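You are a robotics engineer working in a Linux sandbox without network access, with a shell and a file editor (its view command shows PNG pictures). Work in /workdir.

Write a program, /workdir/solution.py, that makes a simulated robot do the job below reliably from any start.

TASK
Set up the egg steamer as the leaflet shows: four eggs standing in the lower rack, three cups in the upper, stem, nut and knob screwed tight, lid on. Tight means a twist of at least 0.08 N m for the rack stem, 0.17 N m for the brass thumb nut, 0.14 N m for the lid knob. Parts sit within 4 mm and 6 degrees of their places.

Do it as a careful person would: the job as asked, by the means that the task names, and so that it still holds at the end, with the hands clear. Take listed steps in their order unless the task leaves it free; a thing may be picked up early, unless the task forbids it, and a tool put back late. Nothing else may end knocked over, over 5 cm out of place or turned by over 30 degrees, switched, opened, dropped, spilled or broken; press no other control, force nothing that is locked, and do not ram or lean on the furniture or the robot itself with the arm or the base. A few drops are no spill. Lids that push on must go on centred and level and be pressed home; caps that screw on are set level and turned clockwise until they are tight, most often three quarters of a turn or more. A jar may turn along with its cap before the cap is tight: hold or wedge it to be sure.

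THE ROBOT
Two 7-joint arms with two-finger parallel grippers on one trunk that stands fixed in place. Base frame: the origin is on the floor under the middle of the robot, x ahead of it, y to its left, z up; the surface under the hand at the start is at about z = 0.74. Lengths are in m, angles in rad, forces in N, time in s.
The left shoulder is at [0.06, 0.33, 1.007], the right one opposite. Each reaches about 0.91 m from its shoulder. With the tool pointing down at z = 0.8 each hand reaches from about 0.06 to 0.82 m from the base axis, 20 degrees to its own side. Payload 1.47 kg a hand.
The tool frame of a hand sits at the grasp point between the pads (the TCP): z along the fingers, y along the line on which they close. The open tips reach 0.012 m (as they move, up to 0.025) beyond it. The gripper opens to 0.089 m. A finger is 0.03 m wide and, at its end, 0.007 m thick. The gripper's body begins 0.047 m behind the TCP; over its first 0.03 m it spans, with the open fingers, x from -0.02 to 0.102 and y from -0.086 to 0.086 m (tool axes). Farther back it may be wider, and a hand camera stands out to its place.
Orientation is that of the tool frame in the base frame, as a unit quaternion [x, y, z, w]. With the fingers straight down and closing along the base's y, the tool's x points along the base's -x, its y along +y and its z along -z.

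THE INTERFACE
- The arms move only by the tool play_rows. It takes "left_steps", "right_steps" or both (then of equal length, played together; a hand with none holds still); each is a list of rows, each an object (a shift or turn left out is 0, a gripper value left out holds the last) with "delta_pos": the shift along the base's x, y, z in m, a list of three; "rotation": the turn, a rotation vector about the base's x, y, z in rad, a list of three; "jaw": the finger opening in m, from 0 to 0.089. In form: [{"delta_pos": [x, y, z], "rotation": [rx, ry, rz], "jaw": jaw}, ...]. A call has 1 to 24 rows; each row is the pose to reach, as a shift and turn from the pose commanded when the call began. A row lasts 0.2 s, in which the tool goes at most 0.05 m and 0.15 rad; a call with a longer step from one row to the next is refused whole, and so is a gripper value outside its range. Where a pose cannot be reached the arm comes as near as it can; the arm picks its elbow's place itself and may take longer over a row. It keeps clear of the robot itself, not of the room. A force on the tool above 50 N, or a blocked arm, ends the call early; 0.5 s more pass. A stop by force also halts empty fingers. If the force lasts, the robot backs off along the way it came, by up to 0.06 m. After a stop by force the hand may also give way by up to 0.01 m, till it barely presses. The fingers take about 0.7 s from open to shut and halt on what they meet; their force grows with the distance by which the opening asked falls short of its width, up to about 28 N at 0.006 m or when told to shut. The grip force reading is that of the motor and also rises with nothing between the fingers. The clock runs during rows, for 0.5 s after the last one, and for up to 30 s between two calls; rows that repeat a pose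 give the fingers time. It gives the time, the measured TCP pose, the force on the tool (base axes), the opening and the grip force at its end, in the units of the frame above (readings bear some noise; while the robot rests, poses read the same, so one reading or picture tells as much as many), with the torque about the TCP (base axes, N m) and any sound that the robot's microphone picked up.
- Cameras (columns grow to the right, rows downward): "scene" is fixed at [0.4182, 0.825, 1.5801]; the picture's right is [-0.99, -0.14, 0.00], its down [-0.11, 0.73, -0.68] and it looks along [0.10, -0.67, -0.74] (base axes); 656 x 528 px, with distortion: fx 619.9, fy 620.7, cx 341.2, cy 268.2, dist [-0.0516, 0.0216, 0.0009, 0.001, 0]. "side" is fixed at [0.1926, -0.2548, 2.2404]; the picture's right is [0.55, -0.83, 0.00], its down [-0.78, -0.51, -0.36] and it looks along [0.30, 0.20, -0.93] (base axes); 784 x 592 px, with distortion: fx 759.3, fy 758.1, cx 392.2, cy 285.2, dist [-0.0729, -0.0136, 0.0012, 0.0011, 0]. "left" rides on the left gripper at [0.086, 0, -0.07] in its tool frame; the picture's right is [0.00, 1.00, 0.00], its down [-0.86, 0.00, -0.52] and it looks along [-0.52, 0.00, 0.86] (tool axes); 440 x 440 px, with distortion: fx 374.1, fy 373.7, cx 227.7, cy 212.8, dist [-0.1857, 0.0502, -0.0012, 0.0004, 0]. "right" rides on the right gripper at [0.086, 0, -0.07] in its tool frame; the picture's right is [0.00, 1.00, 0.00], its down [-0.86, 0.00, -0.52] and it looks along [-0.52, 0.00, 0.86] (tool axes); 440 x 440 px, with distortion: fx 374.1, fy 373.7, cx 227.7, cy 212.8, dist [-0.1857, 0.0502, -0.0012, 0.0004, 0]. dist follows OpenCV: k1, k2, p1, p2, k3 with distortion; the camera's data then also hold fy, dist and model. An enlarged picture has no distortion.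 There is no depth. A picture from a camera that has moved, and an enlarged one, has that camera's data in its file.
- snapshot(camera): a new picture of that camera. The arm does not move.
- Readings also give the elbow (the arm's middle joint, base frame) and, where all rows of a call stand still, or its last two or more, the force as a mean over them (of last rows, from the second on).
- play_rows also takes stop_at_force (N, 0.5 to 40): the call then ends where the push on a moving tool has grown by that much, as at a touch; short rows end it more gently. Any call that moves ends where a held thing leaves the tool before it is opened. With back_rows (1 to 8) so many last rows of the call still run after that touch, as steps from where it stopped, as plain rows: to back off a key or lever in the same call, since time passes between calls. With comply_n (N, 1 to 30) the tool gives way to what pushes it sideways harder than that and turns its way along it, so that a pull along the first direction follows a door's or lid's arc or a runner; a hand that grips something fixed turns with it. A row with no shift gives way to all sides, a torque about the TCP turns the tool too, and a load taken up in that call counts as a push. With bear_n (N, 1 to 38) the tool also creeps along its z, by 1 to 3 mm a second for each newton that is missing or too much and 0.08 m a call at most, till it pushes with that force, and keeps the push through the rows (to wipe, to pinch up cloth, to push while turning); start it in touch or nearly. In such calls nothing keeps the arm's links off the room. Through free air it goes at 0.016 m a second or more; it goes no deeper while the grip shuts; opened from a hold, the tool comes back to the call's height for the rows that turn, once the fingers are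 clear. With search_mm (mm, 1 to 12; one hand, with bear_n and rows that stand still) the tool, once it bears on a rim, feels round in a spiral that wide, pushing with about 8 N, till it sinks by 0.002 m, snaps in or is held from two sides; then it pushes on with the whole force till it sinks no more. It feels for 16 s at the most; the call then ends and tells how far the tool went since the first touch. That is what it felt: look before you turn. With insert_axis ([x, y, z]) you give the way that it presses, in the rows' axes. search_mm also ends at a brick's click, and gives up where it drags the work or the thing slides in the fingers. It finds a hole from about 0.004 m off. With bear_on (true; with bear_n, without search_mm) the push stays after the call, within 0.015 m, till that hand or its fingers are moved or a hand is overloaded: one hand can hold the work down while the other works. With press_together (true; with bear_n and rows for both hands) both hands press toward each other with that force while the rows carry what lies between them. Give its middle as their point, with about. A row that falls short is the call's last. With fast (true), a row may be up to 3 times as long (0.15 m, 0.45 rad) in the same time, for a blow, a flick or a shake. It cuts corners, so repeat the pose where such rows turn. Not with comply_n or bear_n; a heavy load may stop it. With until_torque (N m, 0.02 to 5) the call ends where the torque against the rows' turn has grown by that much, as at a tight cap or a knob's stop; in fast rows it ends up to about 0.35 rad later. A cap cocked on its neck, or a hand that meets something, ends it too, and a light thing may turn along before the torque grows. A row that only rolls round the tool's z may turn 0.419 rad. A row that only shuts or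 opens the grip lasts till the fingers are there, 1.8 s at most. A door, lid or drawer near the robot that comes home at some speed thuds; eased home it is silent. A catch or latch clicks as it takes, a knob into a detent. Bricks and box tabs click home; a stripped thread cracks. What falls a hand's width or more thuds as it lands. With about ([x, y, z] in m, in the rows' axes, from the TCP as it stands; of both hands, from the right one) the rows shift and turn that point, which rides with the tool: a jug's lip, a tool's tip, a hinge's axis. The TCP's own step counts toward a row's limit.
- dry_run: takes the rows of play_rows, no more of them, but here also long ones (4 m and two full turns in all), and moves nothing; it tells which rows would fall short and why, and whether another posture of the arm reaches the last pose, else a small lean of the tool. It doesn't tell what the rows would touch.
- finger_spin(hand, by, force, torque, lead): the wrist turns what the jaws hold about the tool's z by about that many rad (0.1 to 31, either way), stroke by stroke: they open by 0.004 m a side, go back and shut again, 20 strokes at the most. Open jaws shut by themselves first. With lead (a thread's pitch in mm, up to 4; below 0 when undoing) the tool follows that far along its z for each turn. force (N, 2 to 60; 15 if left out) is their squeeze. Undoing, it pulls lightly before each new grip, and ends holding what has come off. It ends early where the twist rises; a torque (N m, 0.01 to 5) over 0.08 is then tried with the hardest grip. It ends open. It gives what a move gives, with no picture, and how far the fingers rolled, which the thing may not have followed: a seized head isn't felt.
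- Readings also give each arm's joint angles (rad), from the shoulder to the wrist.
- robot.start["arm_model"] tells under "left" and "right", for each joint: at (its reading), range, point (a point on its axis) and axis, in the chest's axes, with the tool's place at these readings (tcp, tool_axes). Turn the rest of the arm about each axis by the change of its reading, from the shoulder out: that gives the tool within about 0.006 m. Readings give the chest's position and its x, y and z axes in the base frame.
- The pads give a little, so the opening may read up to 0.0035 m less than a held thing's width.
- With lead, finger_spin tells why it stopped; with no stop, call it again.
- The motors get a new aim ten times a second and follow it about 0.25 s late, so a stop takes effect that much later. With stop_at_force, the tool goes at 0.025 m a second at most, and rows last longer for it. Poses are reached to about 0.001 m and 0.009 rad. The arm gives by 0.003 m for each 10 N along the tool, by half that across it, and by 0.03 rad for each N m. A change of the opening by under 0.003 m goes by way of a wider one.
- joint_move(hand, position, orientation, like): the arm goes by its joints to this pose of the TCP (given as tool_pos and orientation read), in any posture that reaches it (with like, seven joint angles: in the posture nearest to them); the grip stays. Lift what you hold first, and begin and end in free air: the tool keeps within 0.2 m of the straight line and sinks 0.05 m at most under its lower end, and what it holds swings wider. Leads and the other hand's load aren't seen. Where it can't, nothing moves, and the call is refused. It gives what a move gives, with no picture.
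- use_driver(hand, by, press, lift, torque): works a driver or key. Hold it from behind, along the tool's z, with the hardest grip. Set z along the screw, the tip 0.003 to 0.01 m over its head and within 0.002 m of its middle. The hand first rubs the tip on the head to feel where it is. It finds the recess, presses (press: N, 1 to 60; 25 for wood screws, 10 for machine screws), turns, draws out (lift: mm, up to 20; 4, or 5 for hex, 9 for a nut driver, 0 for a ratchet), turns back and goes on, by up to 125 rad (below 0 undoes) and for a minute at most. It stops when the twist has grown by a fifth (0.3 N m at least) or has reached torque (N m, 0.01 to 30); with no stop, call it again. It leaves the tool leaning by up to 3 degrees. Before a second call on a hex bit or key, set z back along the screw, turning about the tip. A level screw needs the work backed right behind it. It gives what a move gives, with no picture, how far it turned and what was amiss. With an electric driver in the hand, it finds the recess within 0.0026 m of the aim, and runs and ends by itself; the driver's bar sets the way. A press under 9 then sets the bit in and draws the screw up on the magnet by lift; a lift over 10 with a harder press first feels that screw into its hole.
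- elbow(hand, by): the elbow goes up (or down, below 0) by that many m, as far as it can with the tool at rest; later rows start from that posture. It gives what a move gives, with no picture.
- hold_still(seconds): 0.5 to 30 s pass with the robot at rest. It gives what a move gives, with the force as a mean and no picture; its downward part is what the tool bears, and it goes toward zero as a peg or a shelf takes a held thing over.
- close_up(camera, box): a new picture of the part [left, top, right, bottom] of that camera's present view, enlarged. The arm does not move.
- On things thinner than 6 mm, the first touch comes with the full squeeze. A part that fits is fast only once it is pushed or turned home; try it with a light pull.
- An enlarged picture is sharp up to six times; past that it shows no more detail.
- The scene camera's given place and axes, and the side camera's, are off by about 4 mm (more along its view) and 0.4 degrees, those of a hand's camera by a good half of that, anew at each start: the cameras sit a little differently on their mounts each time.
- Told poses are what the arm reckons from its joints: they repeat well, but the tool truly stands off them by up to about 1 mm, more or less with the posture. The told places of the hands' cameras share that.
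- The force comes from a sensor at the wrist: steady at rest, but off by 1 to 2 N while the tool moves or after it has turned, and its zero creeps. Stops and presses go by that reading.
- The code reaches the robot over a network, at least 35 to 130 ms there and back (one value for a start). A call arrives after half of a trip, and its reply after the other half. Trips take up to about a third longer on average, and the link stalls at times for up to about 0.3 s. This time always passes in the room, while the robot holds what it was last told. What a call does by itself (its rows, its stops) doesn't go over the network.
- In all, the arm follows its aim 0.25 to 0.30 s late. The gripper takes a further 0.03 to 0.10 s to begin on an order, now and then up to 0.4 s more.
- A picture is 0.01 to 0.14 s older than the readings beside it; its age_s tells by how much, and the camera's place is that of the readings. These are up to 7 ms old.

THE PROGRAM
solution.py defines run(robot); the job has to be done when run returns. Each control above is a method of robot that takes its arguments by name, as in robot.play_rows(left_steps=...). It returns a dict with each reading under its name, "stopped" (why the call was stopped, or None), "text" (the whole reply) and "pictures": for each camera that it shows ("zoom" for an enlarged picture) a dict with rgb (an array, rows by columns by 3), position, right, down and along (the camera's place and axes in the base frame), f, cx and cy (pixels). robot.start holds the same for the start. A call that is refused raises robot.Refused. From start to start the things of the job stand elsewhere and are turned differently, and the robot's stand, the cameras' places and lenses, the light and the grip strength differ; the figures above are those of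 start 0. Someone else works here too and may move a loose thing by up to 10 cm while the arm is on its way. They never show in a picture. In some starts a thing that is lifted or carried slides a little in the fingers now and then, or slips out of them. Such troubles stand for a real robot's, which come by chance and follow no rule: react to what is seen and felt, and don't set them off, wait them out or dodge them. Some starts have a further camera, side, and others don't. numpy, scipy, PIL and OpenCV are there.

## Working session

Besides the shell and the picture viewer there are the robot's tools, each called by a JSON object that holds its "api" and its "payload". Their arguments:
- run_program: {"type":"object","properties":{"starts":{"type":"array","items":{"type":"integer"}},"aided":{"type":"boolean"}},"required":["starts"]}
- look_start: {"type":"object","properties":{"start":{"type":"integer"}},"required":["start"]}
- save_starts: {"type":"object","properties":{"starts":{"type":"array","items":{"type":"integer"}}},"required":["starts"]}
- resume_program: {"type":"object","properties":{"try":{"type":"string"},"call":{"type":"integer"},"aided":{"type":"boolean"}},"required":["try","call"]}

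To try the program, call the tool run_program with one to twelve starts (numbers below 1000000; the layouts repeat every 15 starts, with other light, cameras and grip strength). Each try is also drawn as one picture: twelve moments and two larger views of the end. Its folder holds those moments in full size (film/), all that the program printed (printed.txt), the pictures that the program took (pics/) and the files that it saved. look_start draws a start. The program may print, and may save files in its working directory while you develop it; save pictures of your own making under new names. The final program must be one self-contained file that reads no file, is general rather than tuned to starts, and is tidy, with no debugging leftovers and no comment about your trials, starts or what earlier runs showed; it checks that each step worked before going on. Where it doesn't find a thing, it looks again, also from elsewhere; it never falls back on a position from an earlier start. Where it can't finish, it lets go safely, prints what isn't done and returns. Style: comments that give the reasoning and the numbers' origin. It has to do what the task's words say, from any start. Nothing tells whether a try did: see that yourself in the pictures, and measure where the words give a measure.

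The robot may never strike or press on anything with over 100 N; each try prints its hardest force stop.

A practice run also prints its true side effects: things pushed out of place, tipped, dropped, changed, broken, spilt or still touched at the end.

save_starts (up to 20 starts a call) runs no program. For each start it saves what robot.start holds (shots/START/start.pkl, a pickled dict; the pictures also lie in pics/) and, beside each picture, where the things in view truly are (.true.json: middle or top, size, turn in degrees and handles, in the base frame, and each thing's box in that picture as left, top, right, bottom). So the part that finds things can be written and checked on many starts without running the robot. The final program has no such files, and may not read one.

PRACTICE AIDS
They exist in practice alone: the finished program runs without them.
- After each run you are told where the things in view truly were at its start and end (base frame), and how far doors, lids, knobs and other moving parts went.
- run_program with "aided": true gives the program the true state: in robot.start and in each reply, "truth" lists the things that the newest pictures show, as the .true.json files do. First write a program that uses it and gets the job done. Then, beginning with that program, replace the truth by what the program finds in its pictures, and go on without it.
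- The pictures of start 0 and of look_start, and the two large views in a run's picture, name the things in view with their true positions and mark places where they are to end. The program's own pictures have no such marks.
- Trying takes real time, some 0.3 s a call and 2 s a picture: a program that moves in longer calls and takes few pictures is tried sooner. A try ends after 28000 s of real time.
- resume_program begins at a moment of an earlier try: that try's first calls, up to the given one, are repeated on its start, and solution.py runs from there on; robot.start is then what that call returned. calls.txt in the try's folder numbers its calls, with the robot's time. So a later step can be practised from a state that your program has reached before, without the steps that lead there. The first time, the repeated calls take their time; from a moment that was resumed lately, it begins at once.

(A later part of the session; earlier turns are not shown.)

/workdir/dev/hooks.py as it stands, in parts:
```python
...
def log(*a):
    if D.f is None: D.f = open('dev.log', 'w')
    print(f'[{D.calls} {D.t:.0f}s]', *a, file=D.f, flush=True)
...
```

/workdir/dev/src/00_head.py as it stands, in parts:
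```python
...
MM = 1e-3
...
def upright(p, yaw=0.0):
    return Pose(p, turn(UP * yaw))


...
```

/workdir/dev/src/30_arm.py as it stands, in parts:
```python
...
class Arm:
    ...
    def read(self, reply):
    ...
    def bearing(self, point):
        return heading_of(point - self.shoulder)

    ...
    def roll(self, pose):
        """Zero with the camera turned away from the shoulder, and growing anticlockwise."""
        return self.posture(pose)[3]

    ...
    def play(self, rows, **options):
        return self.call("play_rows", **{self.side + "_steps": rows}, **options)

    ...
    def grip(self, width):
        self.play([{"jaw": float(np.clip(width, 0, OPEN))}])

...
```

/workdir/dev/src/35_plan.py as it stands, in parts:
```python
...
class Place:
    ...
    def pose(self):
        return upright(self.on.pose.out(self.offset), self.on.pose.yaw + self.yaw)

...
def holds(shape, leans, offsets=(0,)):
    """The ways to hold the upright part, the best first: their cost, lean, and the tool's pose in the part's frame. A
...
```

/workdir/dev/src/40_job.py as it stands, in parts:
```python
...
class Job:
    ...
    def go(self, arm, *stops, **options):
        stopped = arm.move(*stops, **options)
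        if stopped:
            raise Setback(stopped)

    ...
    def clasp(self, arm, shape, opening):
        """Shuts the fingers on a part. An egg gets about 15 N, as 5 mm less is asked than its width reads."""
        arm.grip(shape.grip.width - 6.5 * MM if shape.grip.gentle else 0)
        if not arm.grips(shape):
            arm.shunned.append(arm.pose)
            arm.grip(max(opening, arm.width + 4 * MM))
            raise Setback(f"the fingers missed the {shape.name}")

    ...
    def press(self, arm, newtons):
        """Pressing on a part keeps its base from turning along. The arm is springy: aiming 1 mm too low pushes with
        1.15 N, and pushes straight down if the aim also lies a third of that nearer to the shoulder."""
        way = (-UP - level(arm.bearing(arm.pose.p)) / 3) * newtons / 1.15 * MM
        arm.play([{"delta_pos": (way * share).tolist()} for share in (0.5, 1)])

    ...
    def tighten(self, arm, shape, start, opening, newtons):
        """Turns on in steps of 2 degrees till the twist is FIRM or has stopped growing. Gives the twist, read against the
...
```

```bash
cd /workdir; cat dev/src/00_head.py dev/src/30_arm.py
```

```text
"""Sets up the egg steamer as the leaflet shows: egg rack, stem, four eggs, ring, cup rack, nut, three cups, lid, knob.

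The hands' cameras survey the table, and every part is found by fitting its outline to the edges in the pictures. For
each part a hold is chosen that fits both where it lies and where it goes. The part is looked at closely before it is
taken, looked at in the hand, set down by feel and looked at again in its place. What has been moved, has slipped or
has fallen over is sought anew. Stem, nut and knob are turned stroke by stroke till the wrist feels that they are tight.

Lengths are in m and angles in rad, unless MM or DEG says otherwise.
"""

import copy
import functools
import itertools
import time

import cv2
import numpy as np
from scipy.spatial.transform import Rotation

MM = 1e-3
DEG = np.pi / 180
UP = np.array([0.0, 0.0, 1.0])
TABLE = 0.74


def unit(v):
    return v / np.maximum(np.linalg.norm(v, axis=-1, keepdims=True), 1e-12)


def turn(rotation_vector):
    return Rotation.from_rotvec(rotation_vector).as_matrix()


def turn_of(matrix):
    return Rotation.from_matrix(matrix).as_rotvec()


def wrap(angle, period=2 * np.pi):
    return (angle + period / 2) % period - period / 2


def level(heading):
    """The level unit vector with this heading."""
    return np.stack([np.cos(heading), np.sin(heading), 0 * heading], -1)


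def heading_of(v):
    return np.arctan2(v[1], v[0])


def angle_between(a, b):
    return np.arctan2(np.linalg.norm(np.cross(a, b)), np.dot(a, b))


def swing(a, b):
    """The shortest turn that takes direction a to direction b."""
    axis = np.cross(a, b)
    if np.linalg.norm(axis) < 1e-9:
        axis = np.cross(a, [0.6, 0.8, 0.1])
    return turn(unit(axis) * angle_between(a, b))


class Pose:
    """A place p and an orientation R (its axes are the columns)."""

    def __init__(self, p, R=None):
        self.p = np.array(p, float)
        self.R = np.eye(3) if R is None else np.array(R, float)

    def __matmul__(self, other):
        return Pose(self.p + self.R @ other.p, self.R @ other.R)

    def inverse(self):
        return Pose(-self.R.T @ self.p, self.R.T)

    def out(self, points):
        return np.asarray(points) @ self.R.T + self.p

    def into(self, points):
        return (np.asarray(points) - self.p) @ self.R

    def shifted(self, by):
        return Pose(self.p + by, self.R)

    def turned(self, R, about=None):
        about = self.p if about is None else about
        return Pose(about + R @ (self.p - about), R @ self.R)

    def toward(self, other, share):
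        return Pose(self.p + share * (other.p - self.p), turn(share * turn_of(other.R @ self.R.T)) @ self.R)

    def off(self, other):
        """How far it is from the other pose; 1 degree counts as 1 mm."""
        return max(np.linalg.norm(other.p - self.p), np.linalg.norm(turn_of(other.R @ self.R.T)) * MM / DEG)

    @property
    def axis(self):
        return self.R[:, 2]

    @property
    def tilt(self):
        return angle_between(self.axis, UP)

    @property
    def yaw(self):
        return heading_of((swing(self.axis, UP) @ self.R)[:, 0])


def upright(p, yaw=0.0):
    return Pose(p, turn(UP * yaw))


def ramp(value, low, high):
    return np.clip((value - low) / (high - low), 0, 1)


def grid(*axes):
    """All combinations of the values, as rows."""
    return np.stack(np.meshgrid(*axes, indexing="ij"), -1).reshape(-1, len(axes))


def span(half, step):
    """Values from -half to half that include zero."""
    return np.arange(-round(half / step), round(half / step) + 1) * step
# ---------------------------------------------------------------------------------------------------------------
# The arms.
# ---------------------------------------------------------------------------------------------------------------

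class Setback(Exception):
    """A step went wrong in a way that a fresh look and another go may mend."""


class Failure(Exception):
    """The job can't be finished."""


OPEN = 0.089
ROW_SHIFT, ROW_TURN = 0.047, 0.14  # a little under what a row may do
LONGEST, MOST_ROLL = 0.638, 2.65  # a little short of the straight arm and of the last joint's stops
# Where a hand's camera sits on the tool, as the robot's description gives it.
CAMERA = Pose([0.0857, 0, -0.0699],
              Rotation.from_matrix([[0, -0.8557, -0.5175], [1, 0, 0], [0, -0.5175, 0.8557]]).as_matrix())
STRAIGHT_DOWN = np.arcsin(0.5175)  # with this lean of the tool its camera looks straight down


def tool_axes(heading, lean=0.0):
    """The tool pointing down with its camera toward `heading`, then leaning its fingers that way."""
    return turn(UP * heading) @ turn([0, -lean, 0]) @ np.diag([1.0, -1.0, -1.0])


def tool_heading(pose):
    return heading_of((swing(pose.axis, -UP) @ pose.R)[:, 0])


def tip_reach(width):
    """How far the fingertips stand beyond the TCP. They swing on links 55 mm long, which lie 35.5 mm out and 42 mm
    forward when the hand is open and the tips 12 mm beyond it."""
    return 0.012 + np.sqrt(0.055 ** 2 - (0.0355 - (OPEN - width) / 2) ** 2) - 0.042


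class Pads:
    """The edges of the two pads that the hand's camera sees sharply: their tips and their far sides."""
    middle = np.zeros(3)

    def __init__(self, width):
        tip, sides = tip_reach(width), (-width / 2, width / 2)
        self.points = np.array([[x * MM, y, tip - 1 * MM] for y in sides for x in np.linspace(-10, 10, 14)]
                               + [[-15 * MM, y, tip - z * MM] for y in sides for z in np.linspace(6, 28, 14)])

    def edges(self, *_):
        return self.points, np.repeat(np.eye(3)[[0, 2]], 28, 0)


class Arm:
    def __init__(self, robot, side):
        self.robot, self.side, self.sign = robot, side, 1 if side == "left" else -1
        start = robot.start
        chest = Pose(start["chest position"], np.transpose(start["chest axes"]))
        self.shoulder = chest.out(start["arm_model"][side]["point"][1])
        self.mount, self.wood, self.parked = Pose(np.zeros(3)), None, False
        self.middle = 0.0  # the y of the table's middle
        self.shunned = []  # poses of the tool at which it has failed
        self.load = self.plan = None  # what it holds, posed in the tool's frame, and the plan by which it took that
        self.read(start)

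    def read(self, reply):
        def reading(name):
            return np.array(reply[f"{self.side}_{name}"], float)

        self.pose = Pose(reading("tool_pos"), Rotation.from_quat(reading("orientation")).as_matrix())
        self.force, self.torque, self.joints = reading("force"), reading("ft_torque"), reading("joint angles")
        self.width, self.squeeze = float(reading("gripper_width")), float(reading("gripper_force"))
        self.elbow, self.read_at = reading("elbow"), time.monotonic()
        return reply

    def call(self, control, **arguments):
        try:
            return self.read(getattr(self.robot, control)(**arguments))
        except self.robot.Refused as refusal:
            raise Setback(f"{control} was refused: {refusal}") from refusal

    def bearing(self, point):
        return heading_of(point - self.shoulder)

    def posture(self, pose):
        """With the elbow up: the stretch from shoulder to wrist, and about the angles of the last three joints (twist,
        bend, roll). By the arm model the wrist lies 247 mm behind the TCP and 76 mm beside the tool's axis, the links
        span 298 and 351 mm, and the forearm's axis dips 0.22 rad below its link."""
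        way = pose.out([0, 0, -0.247]) - self.shoulder
        way -= 0.076 * unit(way - (way @ pose.axis) * pose.axis)
        stretch, bearing = np.linalg.norm(way), heading_of(way)
        dip = np.arccos(min((stretch ** 2 + 0.351 ** 2 - 0.298 ** 2) / (2 * 0.351 * stretch), 1))
        dip += 0.22 - np.arcsin(way[2] / stretch)
        x, y, z = (np.cos(dip) * level(bearing) - np.sin(dip) * UP) @ pose.R
        hinge = unit(pose.R @ [y, -x, 0])
        return stretch, np.arccos(np.clip(hinge @ level(bearing + np.pi / 2), -1, 1)), np.arccos(z), np.arctan2(y, x)

    def stretch(self, pose):
        """The most that the arm stretches on coming to the pose from above."""
        return max(self.posture(pose.shifted(UP * height))[0] for height in (0, 0.08))

    def drawn_in(self, pose):
        """The pose, brought toward the shoulder if it lies out of reach."""
        return pose.shifted(-level(self.bearing(pose.p)) * max(self.stretch(pose) - LONGEST, 0))

    def roll(self, pose):
        """Zero with the camera turned away from the shoulder, and growing anticlockwise."""
        return self.posture(pose)[3]

    def sweep(self, a, b):
        """The move from a to b as a function of its share. The hand turns the way round that its last joint can, and
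        keeps its lean relative to itself, so a thing that is upright at both ends is upright between them."""
        change = tool_heading(b) - tool_heading(a)
        rough = self.roll(b) - self.roll(a) + self.bearing(b.p) - self.bearing(a.p)
        change = rough + wrap(change - rough)
        unturned = b.turned(turn(-UP * change))
        return lambda share: a.toward(unturned, share).turned(turn(UP * change * share))

    def paced(self, a, b, shift=ROW_SHIFT):
        """The rows' poses from a to b. The first and last steps are halved, which eases the start and the stop."""
        sweep, count = self.sweep(a, b), 1
        while True:
            shares = np.r_[0, (np.arange(count - 1) + 0.5) / max(count - 1, 1), 1]
            poses = [sweep(share) for share in shares]
            size = max(max(np.linalg.norm(q.p - p.p) / shift, np.linalg.norm(turn_of(q.R @ p.R.T)) / ROW_TURN)
                       for p, q in zip(poses, poses[1:]))
            if size <= 1:
                return poses[1:]
            count = max(count + 1, int((count - 1) * size))

    def rows(self, poses, jaw=None):
        return [{"delta_pos": (pose.p - self.pose.p).tolist(), "rotation": turn_of(pose.R @ self.pose.R.T).tolist(),
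                 **({} if jaw is None else {"jaw": float(np.clip(jaw, 0, OPEN))})} for pose in poses]

    def play(self, rows, **options):
        return self.call("play_rows", **{self.side + "_steps": rows}, **options)

    def move(self, *stops, jaw=None, shift=ROW_SHIFT, **options):
        """Goes through the poses. Gives why it was stopped, or None."""
        poses = [pose for a, b in zip((self.pose,) + stops, stops) for pose in self.paced(a, b, shift)]
        while True:
            stopped = self.play(self.rows(poses[:24], jaw), **options)["stopped"]
            if not stopped and self.pose.off(poses[:24][-1]) > 1.5 * MM:  # the reading may come before it has settled
                self.call("hold_still", seconds=0.5)
            if stopped or len(poses) <= 24:
                return stopped
            poses = self.paced(self.pose, poses[24], shift) + poses[25:]

    def grip(self, width):
        self.play([{"jaw": float(np.clip(width, 0, OPEN))}])

    def lower(self, goal, entry, force):
        """Goes down till it touches, 4 mm past the goal at most, and gives how far above the goal that was. A stop takes
        a quarter of a second, so the rows shorten to 2 mm where the parts begin to engage and to 1 mm at the end."""
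        now = self.pose.p[2] - goal.p[2]
        heights = np.r_[np.arange(now - 0.04, entry + 4 * MM, -0.04), np.arange(entry + 4 * MM, 3.5 * MM, -2 * MM),
                        np.arange(3, -5, -1) * MM]
        poses = [goal.shifted(UP * height) for height in heights if height < now]
        while poses and not self.play(self.rows(poses[:24]), stop_at_force=force)["stopped"]:
            poses = poses[24:]
        return self.pose.p[2] - goal.p[2]

    def unfold(self, pose):
        """Goes by the joints into the plain posture, elbow up and wrist straight, which has room to all sides."""
        like = [-self.bearing(pose.p), 0, 0, 2.0, 0, 1.2, 0]
        self.call("joint_move", hand=self.side, position=pose.p.tolist(), like=like,
                  orientation=Rotation.from_matrix(pose.R).as_quat().tolist())

    def raise_elbow(self):
        """Turns of the hand swing the elbow aside, where it stays, and more turns would take it to the wall."""
        aside = (self.elbow - self.shoulder) @ level(self.bearing(self.pose.out([0, 0, -0.247])) + np.pi / 2)
        if abs(aside) > 0.07:
            self.call("elbow", hand=self.side, by=0.2)

    def grips(self, shape):
        """Whether the opening is that of the part. The pads give by up to 3.5 mm, and nothing is thinner than the ring."""
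        return max(shape.grip.width - 3.5 * MM, 1 * MM) < self.width < shape.grip.width + 3 * MM

    def view_of(self, picture):
        """The picture's own place for the camera wanders by a millimetre with the posture, the tool's reading does not;
        its axes are the finer ones. So the camera is hung on the tool's place and the picture's axes."""
        view = View(picture, self.wood)
        view.side = self.side
        view.tool = Pose(self.pose.p, view.told.R @ CAMERA.R.T)
        view.told = view.tool @ CAMERA
        view.camera = view.told @ self.mount
        return view

    def look(self):
        view = self.view_of(self.robot.snapshot(camera=self.side)["pictures"][self.side])
        for box, _ in finger_boxes(self.width):
            view.block(view.tool.out(grid(*(box + np.sign(box - box[:, ::-1]) * MM))))
        return view

    def calibrate(self, picture):
        """The camera sits some millimetres off its nominal place. The pads are at a known place in the tool, so their
        edges in one picture with the hand open tell by how much."""
        view, pads = self.view_of(picture), Pads(self.width)
        edges = Edges(view, pads, view.tool, 30)
        trials = np.array(list(itertools.product(np.arange(-8, 8.1, 0.75), np.arange(-6, 6.1, 0.4),
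                                                 np.arange(-11, 11.1, 0.75)))) * MM @ CAMERA.R
        slopes = np.stack([edges.moved(view.tool, view.told @ Pose(1e-4 * way)) for way in np.eye(3)], 1) / 1e-4
        table = edges.support(np.arange(-30, 30.1, 0.5)[:, None] * np.ones(edges.count), 1.5)
        index = np.clip(((trials @ slopes.T + 30) * 2).round().astype(int), 0, 120)
        self.mount = Pose(trials[table[index, np.arange(edges.count)].mean(1).argmax()])
        for reach, widths in ((5, (2, 2, 1.5)), (3, (1, 1, 0.8))):
            view.camera = view.told @ self.mount
            edges = Edges(view, pads, view.tool, reach)
            self.mount = settle(lambda mount: [(edges, edges.moved(view.tool, view.told @ mount))], self.mount,
                                lambda mount, step: mount.shifted(step), np.full(3, 5 * MM), widths)[0]
```

```bash
cd /workdir; cat dev/hooks.py dev/t_tumble.py dev/resume.sh dev/build.sh; cat dev/src/12_parts.py
```

```text
# ---- dev hooks: logging against the truth, checkpoints, resume ----
import pickle as _pk, time as _time, traceback as _tb, io as _io, os as _os
np.set_printoptions(precision=1, suppress=True, linewidth=200)
RESUME = None   # (folder, step)
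STOP_AFTER = 99
_NAMES = {'steamer pot': POT, 'egg rack': EGG_RACK, 'steamer ring': RING, 'cup rack': CUP_RACK, 'glass steamer lid': LID,
          'brown hen egg': EGG, 'poaching cup': CUP, 'rack stem': STEM, 'brass thumb nut': NUT, 'lid knob': KNOB}
_SH = {s.name: s for s in list(NEEDED) + [TRAY, LEAFLET, EGG_HOLDER]}
class D: calls = 0; t = 0; truth = []; step = 0; pic = 0; f = None; last = None; job = None
def log(*a):
    if D.f is None: D.f = open('dev.log', 'w')
    print(f'[{D.calls} {D.t:.0f}s]', *a, file=D.f, flush=True)
class Logged:
    def __init__(s, r): s.r = r; s.start = r.start; s.Refused = r.Refused
    def __getattr__(s, name):
        def call(**k):
            try: rep = getattr(s.r, name)(**k)
            except s.r.Refused as e:
                D.calls += 1; log('REFUSED', name, str(e)[:200]); raise
            D.calls += 1; D.t = rep.get('t', D.t); D.last = rep
            if rep.get('truth') and name in ('snapshot', 'close_up'): D.truth = rep['truth']
            if name == 'hold_still': log('  settle')
            if name == 'play_rows': D.text = rep.get('text', '')
            if rep.get('stopped') and 'as was asked' not in str(rep['stopped']) and 'torque grew' not in str(rep['stopped']): log('  stopped:', str(rep['stopped'])[:150])
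            if 'right_elbow' in rep and rep['right_elbow'][1] < -0.48: log('  ELBOW', np.array(rep['right_elbow']) * 1e3)
            for key in rep:
                if 'sound' in key or 'heard' in key: log('  SOUND', key, rep[key])
            return rep
        return call
class _P(_pk.Pickler):
    def persistent_id(s, o):
        if isinstance(o, (Shape, Board)): return ('shape', o.name)
        if o in (Thing, Pose, Scene) if isinstance(o, type) else False: return ('class', o.__name__)
class _U(_pk.Unpickler):
    def persistent_load(s, k): return _SH[k[1]] if k[0] == 'shape' else globals()[k[1]]
def _plain(t): return None if t is None else (t.shape.name, t.pose.p, t.pose.R, t.score)
def _thing(x): return None if x is None else Thing(_SH[x[0]], Pose(x[1], x[2]), x[3])
def err(shape, pose):
    m = pose.out(shape.middle)
    L = [t for t in D.truth if _NAMES.get(t['name']) is shape and np.linalg.norm(np.array(t['centre']) - m) < 0.03]
    s = f"at {(m * 1e3).round(1)} tilt {np.degrees(pose.tilt):.1f}"
    if not L: return s
    t = min(L, key=lambda t: np.linalg.norm(np.array(t['centre']) - m))
    y = f" dyaw {np.degrees(wrap(pose.yaw - (t['yaw'] + 90) * DEG, 2 * np.pi / shape.folds)):.1f}" if shape.folds else ''
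    return s + f"/{t['tilt']} ERR {(m - t['centre']) * 1e3}{y}"
def hook(cls, name, after=None, before=None):
    f = getattr(cls, name)
    def g(self, *a, **k):
        pre = before(self, *a, **k) if before else None
        r = f(self, *a, **k)
        if after: after(self, r, pre, *a, **k)
        return r
    setattr(cls, name, g)
def _saved(arm, view, pre):
    D.pic += 1; view.n = D.pic
    j = D.job
    _pk.dump(dict(picture=D.last['pictures'][arm.side], side=arm.side, p=arm.pose.p, R=arm.pose.R, width=arm.width,
                  mount=(arm.mount.p, arm.mount.R), wood=arm.wood, load=_plain(arm.load), truth=D.truth, call=D.calls,
                  things=[_plain(t) for t in j.scene.things]), open(f'v{D.pic:03d}.pkl', 'wb'))
hook(Arm, 'look', _saved)
def _show(p):
    f = lambda t: f"h{np.degrees(tool_heading(t)):.0f} l{np.degrees(angle_between(t.axis, -UP)):.0f}"
    gr = p.thing.shape.grip; g = p.held.out([0, 0, gr.height])
    return (f"{p.arm.side[0]} c{p.cost:.1f} {f(p.take)} > {f(p.put)} off{g[0] * 1e3:.0f} d{(tip_reach(gr.width) - g[2]) * 1e3:.1f} "
            f"gaps{(p.take_opening - gr.width) * 500:.0f},{(p.put_opening - gr.width) * 500:.0f} to {p.place.pose.p * 1e3}")
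hook(Job, 'take', lambda j, r, pre, p, **k: log(f'  took w{p.arm.width * 1e3:.1f} f{p.arm.squeeze:.0f} off{(p.arm.pose.p - p.take.p) * 1e3}'),
     lambda j, p, **k: log('  plan', _show(p)))
hook(Job, 'confirm', lambda j, r, pre, arm, t, *a, **k: log(f'  examine {[v.n for v in r] or ("NOT THERE", D.pic)} {t.shape.name} s{t.score:.2f}', err(t.shape, t.pose)))
hook(Job, 'check_hold', lambda j, r, pre, arm, v: log(f'  hold [{v.n}] moved {(arm.load.pose.out(arm.load.shape.middle) - pre.out(arm.load.shape.middle)) * 1e3} turned {np.degrees(turn_of(arm.load.pose.R @ pre.R.T))}', err(arm.load.shape, v.tool @ arm.load.pose)),
     lambda j, arm, v: arm.load.pose)
hook(Job, 'aimed', lambda j, r, pre, p: p.place.on.shape and log('  on', p.place.on.shape.name, err(p.place.on.shape, p.place.on.pose)))
hook(Arm, 'lower', lambda a, r, pre, goal, *x, **k: log(f'  lower -> {r * 1e3:.1f} xy {(a.pose.p - goal.p)[:2] * 1e3} F {a.force - pre}'), lambda a, *x, **k: a.force)
def _sat(j, r, pre, arm, t, place):
    log(f'  sits {r:.2f} off {(t.middle - place.pose.out(t.shape.middle)) * 1e3} yaw {np.degrees(wrap(t.pose.yaw - place.pose.yaw, 2 * np.pi / max(t.shape.folds, 1))) * bool(t.shape.folds):.1f}', err(t.shape, t.pose))
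hook(Job, 'misfit', _sat)
hook(Job, 'find', lambda j, r, pre, sh, *a: pre and log('  found', sh.name, f's{r.score:.2f}', err(sh, r.pose)), lambda j, sh, *a: sh in j.lost)
hook(Scene, 'dropped', lambda s, r, pre, sh, *a: log(f'  dropped [{D.pic}]', *[f'{t.middle * 1e3} t{np.degrees(t.pose.tilt):.0f} s{t.score:.2f}/{t.seen:.1f};' for t in r[:4]]))
hook(Scene, 'suspects', lambda s, r, pre, sh, *a: log(f'  suspects [{D.pic}]', *[f'{t.middle[:2] * 1e3} t{np.degrees(t.pose.tilt):.0f} s{t.score:.2f}/{t.seen:.1f};' for t in r[:4]]))
hook(Job, 'straighten', None, lambda j, *a: log('  straighten'))
hook(Job, 'set_down', None, lambda j, arm: log(f'  set_down w{arm.width * 1e3:.1f}'))
hook(Job, 'follow_pot', lambda j, r, pre: log('  follow_pot', err(POT, j.built[0].pose)))
def _str(j, r, pre, arm, *a):
    D.strokes = getattr(D, 'strokes', 0) + 1
    if r: log(f'  stroke {D.strokes} {arm.side} roll {arm.roll(arm.pose):.2f}')
hook(Job, 'stroke', _str)
hook(Job, 'drive', None, lambda *a: setattr(D, 'strokes', 0))
_fit = fit
def fit(shape, pose, views, priors, *a, **k):
    r = _fit(shape, pose, views, priors, *a, **k)
    if priors == (3, 3, 0, 0, 0, 0): log(f'  last look [{views[0].n}] s{r.score:.2f} seen {r.seen:.2f} {(r.pose.p - pose.p)[:2] * 1e3}')
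    if priors == (2, 2, 0, 0, 0, 0): log(f'  verify [{views[0].n}] {shape.name} s{r.score:.2f} {(r.pose.p - pose.p)[:2] * 1e3}')
    if priors == (2, 2, 0, 0, 0, 1): log(f'  recheck {shape.name} s{r.score:.2f} seen {r.seen:.2f} {(r.pose.p - pose.p)[:2] * 1e3}')
    return r
hook(Failure, '__init__', lambda s, r, pre, *a: log('FAILURE', *a))
def _tw(j, arm, *a): D.tw = []; return arm.torque[2]
hook(Arm, 'play', lambda a, r, pre, *x, **k: hasattr(D, 'tw') and D.tw.append(round(a.torque[2] * 100)))
hook(Job, 'tighten', lambda j, r, pre, arm, sh, s, o, n: log(f'  tighten {n}N -> {r:.2f}', *D.tw), _tw)
hook(Arm, 'unfold', None, lambda a, p: D.step > 1 and log('  unfold', a.side, a.joints))
def _sb(s, r, pre, *a):
    log('SETBACK', *a)
    if 'falls short' in str(a): log('   ', [x.joints.round(2).tolist() for x in D.job.arms], getattr(D, 'text', '')[:400])
hook(Setback, '__init__', _sb)
def _save(job):
    s = job.scene
    _pk.dump(dict(things=[_plain(t) for t in s.things], built=[s.things.index(t) for t in job.built], clutter=s.clutter, known=s.known,
                  arms=[(a.mount.p, a.mount.R, a.wood, a.parked) for a in job.arms], calls=D.calls), open(f'state{D.step}.pkl', 'wb'))
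def _load(job, path):
    d = _pk.load(open(path, 'rb')); s = job.scene
    s.things = [_thing(x) for x in d['things']]; s.clutter, s.known = d['clutter'], d['known']; job.built = [s.things[k] for k in d['built']]
    for a, (p, R, wood, parked) in zip(job.arms, d['arms']): a.mount, a.wood, a.parked = Pose(p, R), wood, parked
    D.calls = d['calls']
class Enough(BaseException): pass
def _step(name):
    f = getattr(Job, name)
    def g(self, *a, **k):
        if getattr(D, 'inside', False): return f(self, *a, **k)
        D.step += 1; D.job = self
        if RESUME and D.step < RESUME[1]:
            if name == 'survey': _load(self, f'{RESUME[0]}/state{RESUME[1]}.pkl'); D.k = 0
            if name == 'screw': self.tight.append(a[0].shape)
            if name == 'bring': D.k += 1; self.built[D.k].place = a[1]; return self.built[D.k]
            return
        if D.step > STOP_AFTER: _save(self); log(f'END before step {D.step}'); raise Enough
        if name != 'survey': _save(self)
        log(f'STEP {D.step} {name}', getattr(a[0], 'name', None) or getattr(getattr(a[0], 'shape', None), 'name', '') if a else '')
        D.inside = True
        try: return f(self, *a, **k)
        finally: D.inside = False
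    setattr(Job, name, g)
for _n in ('survey', 'bring', 'screw'): _step(_n)
_fill = Job.fill
def _fill2(self, rack, shape, depth):
    if not (RESUME and D.step + rack.shape.holes[0] < RESUME[1]): return _fill(self, rack, shape, depth)
    for hole in rack.shape.hole_centres(): self.bring(shape, Place(rack, hole - UP * depth))
Job.fill = _fill2
_run = run
def run(robot):
    if RESUME:
        Arm.calibrate = lambda s, p: None
        if 'arm_model' not in robot.start:
            robot.start['arm_model'] = _pk.load(open('/workdir/shots/0/start.pkl', 'rb'))['arm_model']
        robot.start.setdefault('pictures', {})
        for s in ('left', 'right'): robot.start['pictures'].setdefault(s, None)
    try: _run(Logged(robot))
    except Enough: pass
    except Exception: log(_tb.format_exc()); print(_tb.format_exc()[-200:])
    log('DONE')
# ---- dev: turns parts over or drops them on the table, to practise righting them ----
def _mirror(shape):
    o = (shape.outline / MM)[::-1] * [1, -1] + [0, shape.height / MM]
    n = len(o); g = shape.grip
    skip = [n - 1 - k for k in {CUP: (), KNOB: (2, 3)}[shape]]
    m = Shape(shape.name, o, skip=skip, tint=shape.tint, rests=(180 - np.degrees(shape.rests[0]), 180),
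              grip=Grip(g.width / MM, (shape.height - g.height) / MM, g.depths / MM))
    return m
def _turn_over(self, shape):
    t = min(self.scene.all(shape), key=lambda t: t.middle[0] + 9 * (t in self.built)); m = _mirror(shape)
    self.examine(self.nearest(t), t)
    t.shape, t.pose = m, shape.over(t.pose)
    stop = self.stops(t, self.scene.relief([t]))[0]
    for k in range(5):
        if t.pose.tilt < 0.3: break
        try:
            self.recover(); t = self.scene.all(m)[0]
            plan = self.choose(t, stop, True); self.take(plan, wary=False); self.put(plan); self.examine(plan.arm, t)
        except Setback: pass
    t.shape, t.pose = shape, shape.over(t.pose)
    self.lose(t)
def _tumble(self, shape):
    global holds
    t = min(self.scene.all(shape), key=lambda t: t.middle[0] + 9 * (t in self.built))
    self.examine(self.nearest(t), t)
    relief = self.scene.relief([t], 0.5); stop = self.stops(t, relief)[0]; h0 = holds
    holds = lambda *a: [h for h in h0(*a) if h[1] > 0.6]
    plan = plan_move(self.arms, t, stop, relief, False); holds = h0
    plan = plan or self.choose(t, stop, True)
    arm = plan.arm; self.take(plan, wary=False)
    goal = min((Pose(stop.pose.p + 0.06 * UP, tool_axes(h, -55 * DEG)) for h in HEADINGS), key=lambda p: strain(arm, p))
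    self.travel(arm, goal); arm.grip(OPEN); arm.call('hold_still', seconds=1.0)
    slipped, arm.load = Thing(shape, arm.pose @ arm.load.pose), None
    self.lose(slipped)
def _assemble(self):
    pot = self.built[0]; mode = int(pot.pose.p[0] * 1e7) % 4
    spots = iter([(0.04, 0, 0.005), (-0.02, 0.035, 0.005), (-0.02, -0.035, 0.005)])
    todo = [[('flag', NUT), ('over', CUP)], [('over', KNOB), ('drop', NUT)], [('drop', CUP), ('drop', KNOB), ('drop', NUT)],
            [('flag', NUT), ('drop', KNOB), ('drop', CUP)]][mode]
    for how, shape in todo:
        log('TEST', how, shape.name); hidden = []
        try:
            if how == 'flag':
                t = self.find(NUT); t.pose = NUT.over(t.pose)
            else: (_turn_over if how == 'over' else _tumble)(self, shape)
            hidden = [t for t in self.scene.all(shape) if how != 'flag' and t not in self.built]
            self.built += hidden
            t = self.bring(shape, Place(pot, next(spots)))
            log('RESULT', how, shape.name, err(shape, t.pose))
        except (Setback, Failure) as e: log('RESULT', how, shape.name, 'FAILED', e); self.retire()
        self.built = [t for t in self.built if t not in hidden]
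Job.assemble = _assemble
#!/bin/bash
# usage: dev/resume.sh runfolder step [stop_after] [extra dev file]  -> builds solution.py, prints the call number
cd /workdir
sed "s#^RESUME = None#RESUME = ('/workdir/runs/$1', $2)#; s#^STOP_AFTER = 99#STOP_AFTER = ${3:-99}#" dev/hooks.py > /tmp/hooks_r.py
dev/build.sh $4 /tmp/hooks_r.py
python3 -c "import pickle;print('call',pickle.load(open('/workdir/runs/$1/state$2.pkl','rb'))['calls'])"
#!/bin/bash
# usage: dev/build.sh [extra dev files...]   (no extras = final program)
cd /workdir
python3 - "$@" <<'P'
import sys,glob
parts=[open(f).read().strip('\n') for f in sorted(glob.glob('dev/src/*.py'))+sys.argv[1:]]
open('solution.py','w').write('\n\n\n'.join(parts)+'\n')
compile(open('solution.py').read(),'solution.py','exec')
P
wc -l solution.py
class Grip:
    """Where a part is held: across `width`, round the point `height` up its axis (or as far out as `wall`), which lies
    one of `depths` behind the fingertips; the deeper the better. A hand that comes from the foot's side takes the point
    at `low` instead. The hand stays above `floor`, to clear the part's own plate. gentle: it is not to be squeezed hard."""

    def __init__(self, width, height, depths, low=None, wall=0, floor=-np.inf, gentle=False):
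        self.width, self.height, self.depths, self.wall = width * MM, height * MM, np.array(depths) * MM, wall * MM
        self.low, self.floor, self.gentle = (low or height) * MM, floor * MM, gentle


def egg_outline():
    """44 by 56 mm and widest 25.5 mm above the blunt end; the pointed half is slimmer than an ellipse."""
    low, high = np.linspace(0, np.pi / 2, 8), np.linspace(0, np.pi / 2, 9)[1:]
    return np.r_[np.c_[22 * np.sin(low), 25.5 - 25.5 * np.cos(low)],
                 np.c_[22 * np.cos(high) * (1 - 0.06 * np.sin(high)), 25.5 + 30.7 * np.sin(high)]].round(3)


def stud(foot, top):
    """An M6 stud with its chamfer."""
    return [(3, foot), (3, top - 1), (2, top), (0, top)]


HANDLES = ([[(side * x, -13, 42), (side * x, 13, 42)] for side in (-1, 1) for x in (117.5, 123.5)]
           + [[(side * 93, y, 42), (side * 112, y, 42)] for side in (-1, 1) for y in (-29.5, -23.5, 23.5, 29.5)])

POT = Shape("pot", [(0, 0), (84, 0), (89, 8), (90.3, 52), (87.8, 52), (87, 5), (0, 5)], wires=HANDLES, folds=2,
            skip=(1, 2, 5))
EGG_RACK = Shape("egg rack", [(0, 12), (83, 12), (83, 15), (7.9, 15), (7.9, 40)] + stud(40, 51),
                 holes=(4, 51, 17.2, 15, 45), folds=4, skip=(1,), grip=Grip(16, 30, (10, 7, 4, 1), floor=17))
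STEM = Shape("stem", [(0, 0), (7.4, 0), (7.4, 51.8)] + stud(51.8, 77), tint="grey", rests=(90,),
             grip=Grip(14.8, 38, (14, 9, 5, 3)))
EGG = Shape("egg", egg_outline(), tint="brown", rests=(35, 65, 100), grip=Grip(44, 25.5, (13, 11, 8.5, 6), gentle=True))
RING = Shape("ring", [(83.7, 0), (86.5, 0), (86.5, 6), (90.3, 6), (90.3, 78), (87.8, 78), (87.8, 10.5), (83.7, 10.5)],
             skip=(0, 1, 2), grip=Grip(2.5, 64, (15, 10), wall=89, floor=40))
CUP_RACK = Shape("cup rack", [(3.5, 0), (83, 0), (83, 3), (9, 3), (9, 16), (4.5, 16), (3.5, 15)],
                 holes=(3, 49, 24.1, 3, 0), folds=3, skip=(0, 1, 6), grip=Grip(18, 11, (6, 4.5, 3, 1.5), floor=4.5))
NUT = Shape("nut", [(3.7, 0), (12.2, 0), (12.9, 0.7), (12.9, 12.3), (12.2, 13), (3.7, 13), (3.3, 12.3), (3.3, 0.7)],
            skip=(1, 4, 6, 7), tint="yellow", rests=(90,), grip=Grip(26, 8.5, (6.5, 5, 3.5, 2), low=2.5))
CUP = Shape("cup", [(0, 0), (19.2, 0), (24.2, 15.5), (27, 15.5), (27, 24.6), (24.5, 24.6), (18, 2.5), (0, 2.5)],
            tint="yellow", rests=(63, 180), grip=Grip(54, 21.5, (10, 4, 3, 2, 1), low=17.5))
# The lid hangs by its stud: the boss under that stands too little above the glass to give a hold.
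LID = Shape("lid", [(0, 0), (84, 0), (84, 6), (91.8, 6), (91.8, 9.7), (84.2, 9.7), (84.1, 9.6), (60, 17.5), (30, 23),
                    (11.7, 24.5), (11.7, 31)] + stud(31, 42), skip=(1, 2, 3, 6), grip=Grip(6, 38, (5.5, 4, 3), floor=31.5))
KNOB = Shape("knob", [(0, 0), (10.8, 0), (10.8, 12), (17.9, 16), (17.9, 23.2), (17.5, 24.6), (16.5, 25.6), (15.1, 26),
                      (0, 26)], skip=(2, 3), tint="black", rests=(66, 180), grip=Grip(35.8, 19.5, (11, 8, 6, 4), low=17.5))

# What stands about them: the rings on the egg tray, the trays and the leaflet.
EGG_HOLDER = Shape("egg holder", [(17.3, 0), (20.3, 0), (20.3, 12.5), (17.3, 12.5)], skip=(0,), tint="grey")
TRAY_FLOOR = 4 * MM
TRAY = Board("tray", [(-163, -158, 4), (163, -158, 4), (163, 158, 4), (-163, 158, 4)],
             [[(x, -152, 10), (x, 152, 10)] for x in (-164, -161, 161, 164)]
             + [[(-157, y, 10), (157, y, 10)] for y in (-159, -156, 156, 159)])
LEAFLET = Board("leaflet", [(-30, -212, 5), (-30, 212, 5), (155, 212, 260), (155, -212, 260)],
                [[(-30, -212, 5), (-30, 212, 5)]] + [[(-30, y, 5), (44, y, 107)] for y in (-212, 212)])
```

```bash
cd /workdir; grep -n "tighten\|STEP 12\|STEP 13\|STEP 4\|STEP 18" runs/029_start46/dev.log | cut -c1-170; echo; for s in 37 38 40 43 45 47 48 49 50; do echo == $s; grep "tighten" runs/029_start$s/dev.log | sed 's/\[[0-9]* [0-9]*s\] *tighten //' | cut -c1-12 | tr '\n' ';'; echo; done
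```

```text
36:[74 137s] STEP 4 screw stem
38:[127 252s]   tighten 7N -> 0.18 2 6 4 10 17 16 17 17 18 21 17 18 19 16 15 16 3 3
136:[280 554s] STEP 12 screw nut
139:[366 755s]   tighten 10N -> 0.09 2 2 3 11 12 11 13 11 9 9 7 3 10 3 4
141:[385 777s]   tighten 13N -> 0.15 2 3 8 15 17 18 14 14 14 13 12 10 3 3
144:[403 800s]   tighten 8N -> 0.17 2 3 6 20 18 19 18 16 15 13 3 3
146:[420 821s]   tighten 15N -> 0.11 3 3 10 14 11 6 11 12 6 3 3 3
148:[439 844s]   tighten 10N -> 0.15 3 2 8 16 17 18 16 13 10 11 10 8 3 3
151:[458 868s]   tighten 13N -> 0.13 2 3 9 14 16 15 16 13 12 10 11 3 3
153:[476 890s]   tighten 8N -> 0.12 3 2 4 15 16 15 13 13 11 10 6 3 4
155:[493 911s]   tighten 15N -> 0.11 2 3 10 14 14 5 13 10 4 5 3 3
157:[510 931s]   tighten 10N -> 0.14 3 1 4 17 14 11 11 11 3 7 3 3
159:[529 955s]   tighten 13N -> 0.15 2 3 8 17 17 18 16 15 12 12 11 9 3 3
161:[548 977s]   tighten 8N -> 0.16 2 2 7 15 18 19 19 18 18 14 14 12 5 3
163:[565 998s]   tighten 15N -> 0.14 2 2 10 17 17 17 15 12 5 6 2 3
165:[582 1019s]   tighten 10N -> 0.14 2 1 6 16 16 12 14 12 8 10 3 2
167:[600 1041s]   tighten 13N -> 0.13 3 3 8 15 17 15 16 12 12 11 9 3 4
169:[617 1062s]   tighten 8N -> 0.19 3 5 9 22 17 18 19 14 14 13 2 3
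178:[629 1081s] STEP 13 bring cup
260:[750 1294s] STEP 18 screw knob
263:[801 1409s]   tighten 12N -> 0.24 3 2 4 20 22 25 27 27 24 24 21 24 22 3 3

== 37
7N -> 0.21 -;10N -> 0.20 ;13N -> 0.25 ;12N -> 0.25 ;
== 38
7N -> 0.18 -;10N -> 0.21 ;13N -> 0.25 ;12N -> 0.24 ;
== 40
7N -> 0.15 2;10N -> 0.28 ;12N -> 0.26 ;
== 43
7N -> 0.18 0;10N -> 0.23 ;12N -> 0.25 ;
== 45
7N -> 0.15 0;10N -> 0.29 ;12N -> 0.24 ;
== 47
7N -> 0.15 0;10N -> 0.27 ;12N -> 0.25 ;
== 48
7N -> 0.14 -;10N -> 0.23 ;12N -> 0.26 ;
== 49
7N -> 0.11 0;10N -> 0.11 ;5N -> 0.15 0;10N -> 0.25 ;12N -> 0.25 ;
== 50
7N -> 0.19 -;10N -> 0.30 ;12N -> 0.25 ;
```

```bash
cd /workdir; ls runs/029_start46 | head -20; cat runs/029_start46/printed.txt; ls runs/029_start46/*.txt runs/029_start46/*.json 2>/dev/null
```

```text
calls.txt
dev.log
film
film.png
pics
printed.txt
solution.py
state10.pkl
state11.pkl
state12.pkl
state13.pkl
state14.pkl
state15.pkl
state16.pkl
state17.pkl
state18.pkl
state2.pkl
state3.pkl
state4.pkl
state5.pkl
Trying again: the stem has slipped
The steamer is set up.
runs/029_start46/calls.txt
runs/029_start46/printed.txt
```

```bash
cd /workdir; python3 - <<'E'
import glob,re
rows={}
for f in sorted(glob.glob('runs/02[0-9]_start*/dev.log')):
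    L=open(f).read().split('\n'); step=None; sq=[]; tw={}
    for l in L:
        m=re.search(r'STEP (\d+) (\w+) ?(.*)',l)
        if m: step=(m.group(2),m.group(3))
        m=re.search(r'took w([\d.]+) f(\d+)',l)
        if m and step and step[1] in('nut','stem','egg rack','knob'): sq.append(int(m.group(2)))
        m=re.search(r'tighten (\d+)N -> ([\d.]+)',l)
        if m: tw.setdefault(step[1],[]).append((int(m.group(1)),float(m.group(2))))
    if tw: rows[f]=(max(sq) if sq else 0,f.split('/')[1],{k:[f'{a}:{b:.2f}' for a,b in v[:5]] for k,v in tw.items()})
for r in sorted(rows.values()): print(r[0],r[1],' | '.join(k[0]+' '+' '.join(v) for k,v in r[2].items()))
E
```

```text
21 020_start18 s 7:0.13 | n 7:0.13 10:0.17 13:0.24 | k 7:0.19
21 026_start18 s 7:0.16 | n 10:0.23 | k 12:0.25
21 029_start45 s 7:0.15 | n 10:0.29 | k 12:0.24
21 029_start46 s 7:0.18 | n 10:0.09 13:0.15 8:0.17 15:0.11 10:0.15 | k 12:0.24
24 024_start29 s 7:0.19 | n 10:0.28 | k 12:0.26
24 029_start39 s 7:0.17 | n 10:0.26
25 022_start26 s 7:0.12 10:0.17 | n 10:0.25 | k 12:0.25
25 024_start25 s 7:0.22 | n 10:0.21 13:0.23 | k 12:0.25
25 024_start42 s 7:0.17
25 029_start49 s 7:0.11 10:0.11 5:0.15 | n 10:0.25 | k 12:0.25
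26 020_start16 s 7:0.01 7:0.01 7:0.13 | n 7:0.03 7:0.02 7:0.04 7:0.04 7:0.26 | k 7:0.03 7:0.04 7:0.03 7:0.22
26 022_start27 s 7:0.16 | n 10:0.10 13:0.18 8:0.25 | k 12:0.25
26 024_start36 s 7:0.19 | n 10:0.28 | k 12:0.25
26 026_start27 s 7:0.17 | n 10:0.28
27 022_start32 s 7:0.18
27 024_start32 s 7:0.19 | n 10:0.26 | k 12:0.24
28 020_start0 s 7:0.14 | n 7:0.28
28 020_start19 s 7:0.13 | n 7:0.29 | k 7:0.20
28 020_start20 s 7:0.14 | n 7:0.25 | k 7:0.21
28 020_start21 s 7:0.16 | n 7:0.25 | k 7:0.19
28 022_start22 s 7:0.13 10:0.18
28 022_start23 s 7:0.21
28 022_start24 s 7:0.13 10:0.18 | n 10:0.23 | k 12:0.25
28 022_start28 s 7:0.20 | n 10:0.22 13:0.26 | k 12:0.24
28 022_start30 s 7:0.19 | n 10:0.25 | k 12:0.25
28 024_start23 s 7:0.18 | n 10:0.26 | k 12:0.25
28 024_start33 s 7:0.14 | n 10:0.29
28 024_start34 s 7:0.20 | n 10:0.27 | k 12:0.24
28 024_start44 s 7:0.11 10:0.14 | n 10:0.25 | k 12:0.25
28 026_start15 s 7:0.22
28 026_start22 s 7:0.12 10:0.19 | n 10:0.25
28 026_start24 s 7:0.14 | n 10:0.27
28 026_start30 s 7:0.14
28 029_start37 s 7:0.21 | n 10:0.20 13:0.25 | k 12:0.25
28 029_start38 s 7:0.18 | n 10:0.21 13:0.25 | k 12:0.24
28 029_start40 s 7:0.15 | n 10:0.28 | k 12:0.26
28 029_start43 s 7:0.18 | n 10:0.23 | k 12:0.25
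28 029_start47 s 7:0.15 | n 10:0.27 | k 12:0.25
28 029_start48 s 7:0.14 | n 10:0.23 | k 12:0.26
28 029_start50 s 7:0.19 | n 10:0.30 | k 12:0.25
28 029_start51 s 7:0.20
29 024_start35 s 7:0.20 | n 10:0.27 | k 12:0.25
29 026_start20 s 7:0.20 | n 10:0.18 13:0.27 | k 12:0.25
```

```bash
cd /workdir; sed -n 136,142p runs/029_start46/dev.log; sed -n 380,388p runs/029_start46/calls.txt | cut -c1-150
cat > dev/t_twist.py <<'E'
# ---- dev: twist experiments on a seated nut ----
def _screw(self, part, round_it):
    shape, pot = part.shape, self.built[0]
    hold, opening = holds(shape, [0.0])[0][2], shape.grip.width + 14 * MM
    arm = min(self.arms, key=lambda a: np.linalg.norm(a.pose.p - pot.pose.p))
    tool = lambda roll: upright([*pot.pose.p[:2], part.place.pose.p[2]], arm.bearing(pot.pose.p) + roll) @ hold
    for push in (0, 3, 5, 7, 7, 5):
        self.tighten(arm, shape, tool(0.8), opening, push)
    for push, step, lim in ((7, .04, .19), (7, .04, .21), (7, .04, .23), (7, .15, .21), (7, .15, .23), (7, .15, .26), (10, .15, .23), (4, .15, .21), (7, .4, .26), (7, .4, .32), (0, .15, .15)):
        self.go(arm, tool(0.8)); zero = arm.torque[2]; self.clasp(arm, shape, opening); self.press(arm, push)
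        z0, r0, t0, f0 = arm.pose.p[2], arm.roll(arm.pose), arm.torque[2], arm.force[2]
        s = arm.play([{"rotation": [0, 0, -step * k]} for k in range(1, max(int(0.5 / step), 2) + 1)], until_torque=lim)["stopped"]
        log(f'  cont P{push} step{step} lim{lim} -> {"STOP" if s else "no"} turned {r0 - arm.roll(arm.pose):.2f} t0 {t0 - zero:.2f} end {arm.torque[2] - zero:.2f} dz {(arm.pose.p[2] - z0) * 1e3:.1f} F {f0:.1f}>{arm.force[2]:.1f}')
        if not s: self.press(arm, -push)
        arm.grip(opening)
    raise Enough
Job.screw = _screw
E
dev/resume.sh 029_start46 12 12 dev/t_twist.py
```

```text
[280 554s] STEP 12 screw nut
[319 651s]   settle
[351 737s]   stroke 10 right roll -1.42
[366 755s]   tighten 10N -> 0.09 2 2 3 11 12 11 13 11 9 9 7 3 10 3 4
[371 763s]   stroke 11 right roll 1.58
[385 777s]   tighten 13N -> 0.15 2 3 8 15 17 18 14 14 14 13 12 10 3 3
[387 781s]   settle
380 772.6 s play_rows
381 773.4 s play_rows
382 774.2 s play_rows
383 775.1 s play_rows
384 776.1 s play_rows
385 777.1 s play_rows
386 780.2 s play_rows
387 781.3 s hold_still
388 782.7 s play_rows
2050 solution.py
call 280
```

{"api": "resume_program", "payload": {"try": "029_start46", "call": 385}}

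```text
start 46: the program ran to its end; ended at 955 s after 152 calls; force stops 0; side effects: none; picture: runs/031_start46/film.png
truly, at the start (base frame, m): steamer pot middle [0.65, -0.07, 0.766], turned -90.0 degrees; egg rack middle [0.576, 0.278, 0.769], turned -90.0 degrees; steamer ring middle [0.718, -0.287, 0.783], turned -90.0 degrees; cup rack middle [0.724, 0.142, 0.752], turned -90.0 degrees; glass steamer lid middle [0.583, -0.412, 0.765], turned -90.0 degrees; brown hen egg middle [0.413, 0.183, 0.768], turned -170.0 degrees; brown hen egg middle [0.43, 0.05, 0.768], turned -58.0 degrees; brown hen egg middle [0.596, 0.154, 0.775], turned -90.0 degrees; brown hen egg middle [0.596, 0.086, 0.775], turned -90.0 degrees; poaching cup middle [0.706, 0.33, 0.756], turned -90.0 degrees; poaching cup middle [0.775, 0.274, 0.756], turned -90.0 degrees; poaching cup middle [0.428, -0.239, 0.752], turned -67.0 degrees; rack stem middle [0.775, -0.455, 0.782], turned -90.0 degrees; brass thumb nut middle [0.851, -0.345, 0.746], turned 82.0 degrees; lid knob middle [0.918, -0.451, 0.753], turned 28.0 degrees; grey egg tray middle [0.65, 0.21, 0.748], turned -90.0 degrees
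truly, at the end (base frame, m): steamer pot middle [0.65, -0.07, 0.766], turned -90.0 degrees; egg rack middle [0.651, -0.07, 0.77], turned 112.0 degrees; steamer ring middle [0.649, -0.07, 0.825], turned -75.0 degrees; cup rack middle [0.651, -0.07, 0.845], turned 113.0 degrees; glass steamer lid middle [0.583, -0.412, 0.765], turned -90.0 degrees; brown hen egg middle [0.604, -0.05, 0.778], turned -72.0 degrees; brown hen egg middle [0.671, -0.023, 0.778], turned -23.0 degrees; brown hen egg middle [0.698, -0.09, 0.778], turned 51.0 degrees; brown hen egg middle [0.631, -0.117, 0.778], turned 111.0 degrees; poaching cup middle [0.706, 0.33, 0.756], turned -90.0 degrees; poaching cup middle [0.775, 0.274, 0.756], turned -90.0 degrees; poaching cup middle [0.428, -0.239, 0.752], turned -67.0 degrees; rack stem middle [0.651, -0.07, 0.824], turned 157.0 degrees; brass thumb nut middle [0.651, -0.07, 0.86], turned -83.0 degrees; lid knob middle [0.918, -0.451, 0.753], turned 28.0 degrees; steamer leaflet middle [0.93, -0.07, 0.873], turned -90.0 degrees
```

```bash
cd /workdir; cat runs/031_start46/dev.log | cut -c1-150
```

```text
[280 0s] STEP 12 screw nut
[306 800s]   tighten 0N -> 0.16 3 3 4 15 15 15 15 13 17 17 13 18 15 16 15 14 16 19 12 17 15 15 17 15 11 3
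[321 815s]   tighten 3N -> 0.20 3 2 -1 3 3 21 23 22 21 23 19 23 23 13 3
[334 829s]   tighten 5N -> 0.12 3 3 3 14 16 15 12 10 8 5 4 2 4
[346 843s]   tighten 7N -> 0.13 3 4 6 16 16 14 11 11 9 8 3 3
[359 856s]   tighten 7N -> 0.14 3 4 5 16 17 13 13 11 7 7 4 3 3
[371 868s]   tighten 5N -> 0.14 3 3 3 17 16 10 11 10 6 2 3 3
[375 876s]   cont P7 step0.04 lim0.19 -> STOP turned 0.34 t0 0.00 end -0.14 dz -2.0 F 6.8>0.5
[380 883s]   cont P7 step0.04 lim0.21 -> STOP turned 0.36 t0 0.01 end -0.12 dz -2.3 F 6.9>1.5
[385 892s]   cont P7 step0.04 lim0.23 -> STOP turned 0.44 t0 0.03 end -0.10 dz -1.6 F 7.3>0.9
[390 898s]   cont P7 step0.15 lim0.21 -> STOP turned 0.44 t0 0.04 end 0.03 dz -2.3 F 7.0>0.2
[395 905s]   cont P7 step0.15 lim0.23 -> no turned 0.45 t0 0.04 end 0.24 dz -2.6 F 6.6>5.1
[401 914s]   cont P7 step0.15 lim0.26 -> no turned 0.44 t0 0.04 end 0.18 dz -2.2 F 6.9>4.6
[407 923s]   cont P10 step0.15 lim0.23 -> no turned 0.45 t0 0.05 end 0.14 dz -3.8 F 9.9>5.2
[413 930s]   cont P4 step0.15 lim0.21 -> no turned 0.44 t0 0.01 end 0.14 dz -0.7 F 3.4>4.2
[419 938s]   cont P7 step0.4 lim0.26 -> STOP turned 0.79 t0 -0.04 end 0.03 dz -1.1 F 6.6>0.6
[424 944s]   cont P7 step0.4 lim0.32 -> no turned 0.79 t0 -0.04 end 0.22 dz -1.0 F 6.9>5.8
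[430 953s]   cont P0 step0.15 lim0.15 -> no turned 0.45 t0 0.00 end 0.08 dz 0.0 F 0.4>0.2
[432 955s] DONE
```

```bash
cd /workdir; cat > dev/t_twist.py <<'E'
# ---- dev: twist experiments on a seated nut ----
def _screw(self, part, round_it):
    shape, pot = part.shape, self.built[0]
    hold, opening = holds(shape, [0.0])[0][2], shape.grip.width + 14 * MM
    arm = min(self.arms, key=lambda a: np.linalg.norm(a.pose.p - pot.pose.p))
    tool = lambda roll: upright([*pot.pose.p[:2], part.place.pose.p[2]], arm.bearing(pot.pose.p) + roll) @ hold
    self.go(arm, tool(0.8))
    cv2.imwrite('nut.png', self.arms[0].robot.close_up(camera=arm.side, box=[160, 200, 290, 330])['pictures']['zoom']['rgb'][..., ::-1])
    for push, roll in ((7, 0.8), (3, 0.8), (5, 0.6)):
        self.go(arm, tool(roll)); zero = arm.torque[2]; self.clasp(arm, shape, opening); self.press(arm, push)
        R = []; z0 = arm.pose.p.copy()
        for k in range(30):
            arm.play([{"rotation": [0, 0, -0.04]}])
            R.append((arm.torque[2] * 100 - zero * 100, arm.width * 1e4 - 250, arm.force[2], arm.squeeze, (arm.pose.p - z0)[2] * 1e4, arm.force[0], arm.force[1]))
        log('push', push, 'roll', roll)
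        for n, r in zip(('T', 'w', 'F', 'sq', 'dz', 'Fx', 'Fy'), np.transpose(R)): log(n, *np.round(r).astype(int))
        self.press(arm, -push); arm.grip(opening)
    raise Enough
Job.screw = _screw
E
dev/resume.sh 029_start46 12 12 dev/t_twist.py
```

```text
2052 solution.py
call 280
```

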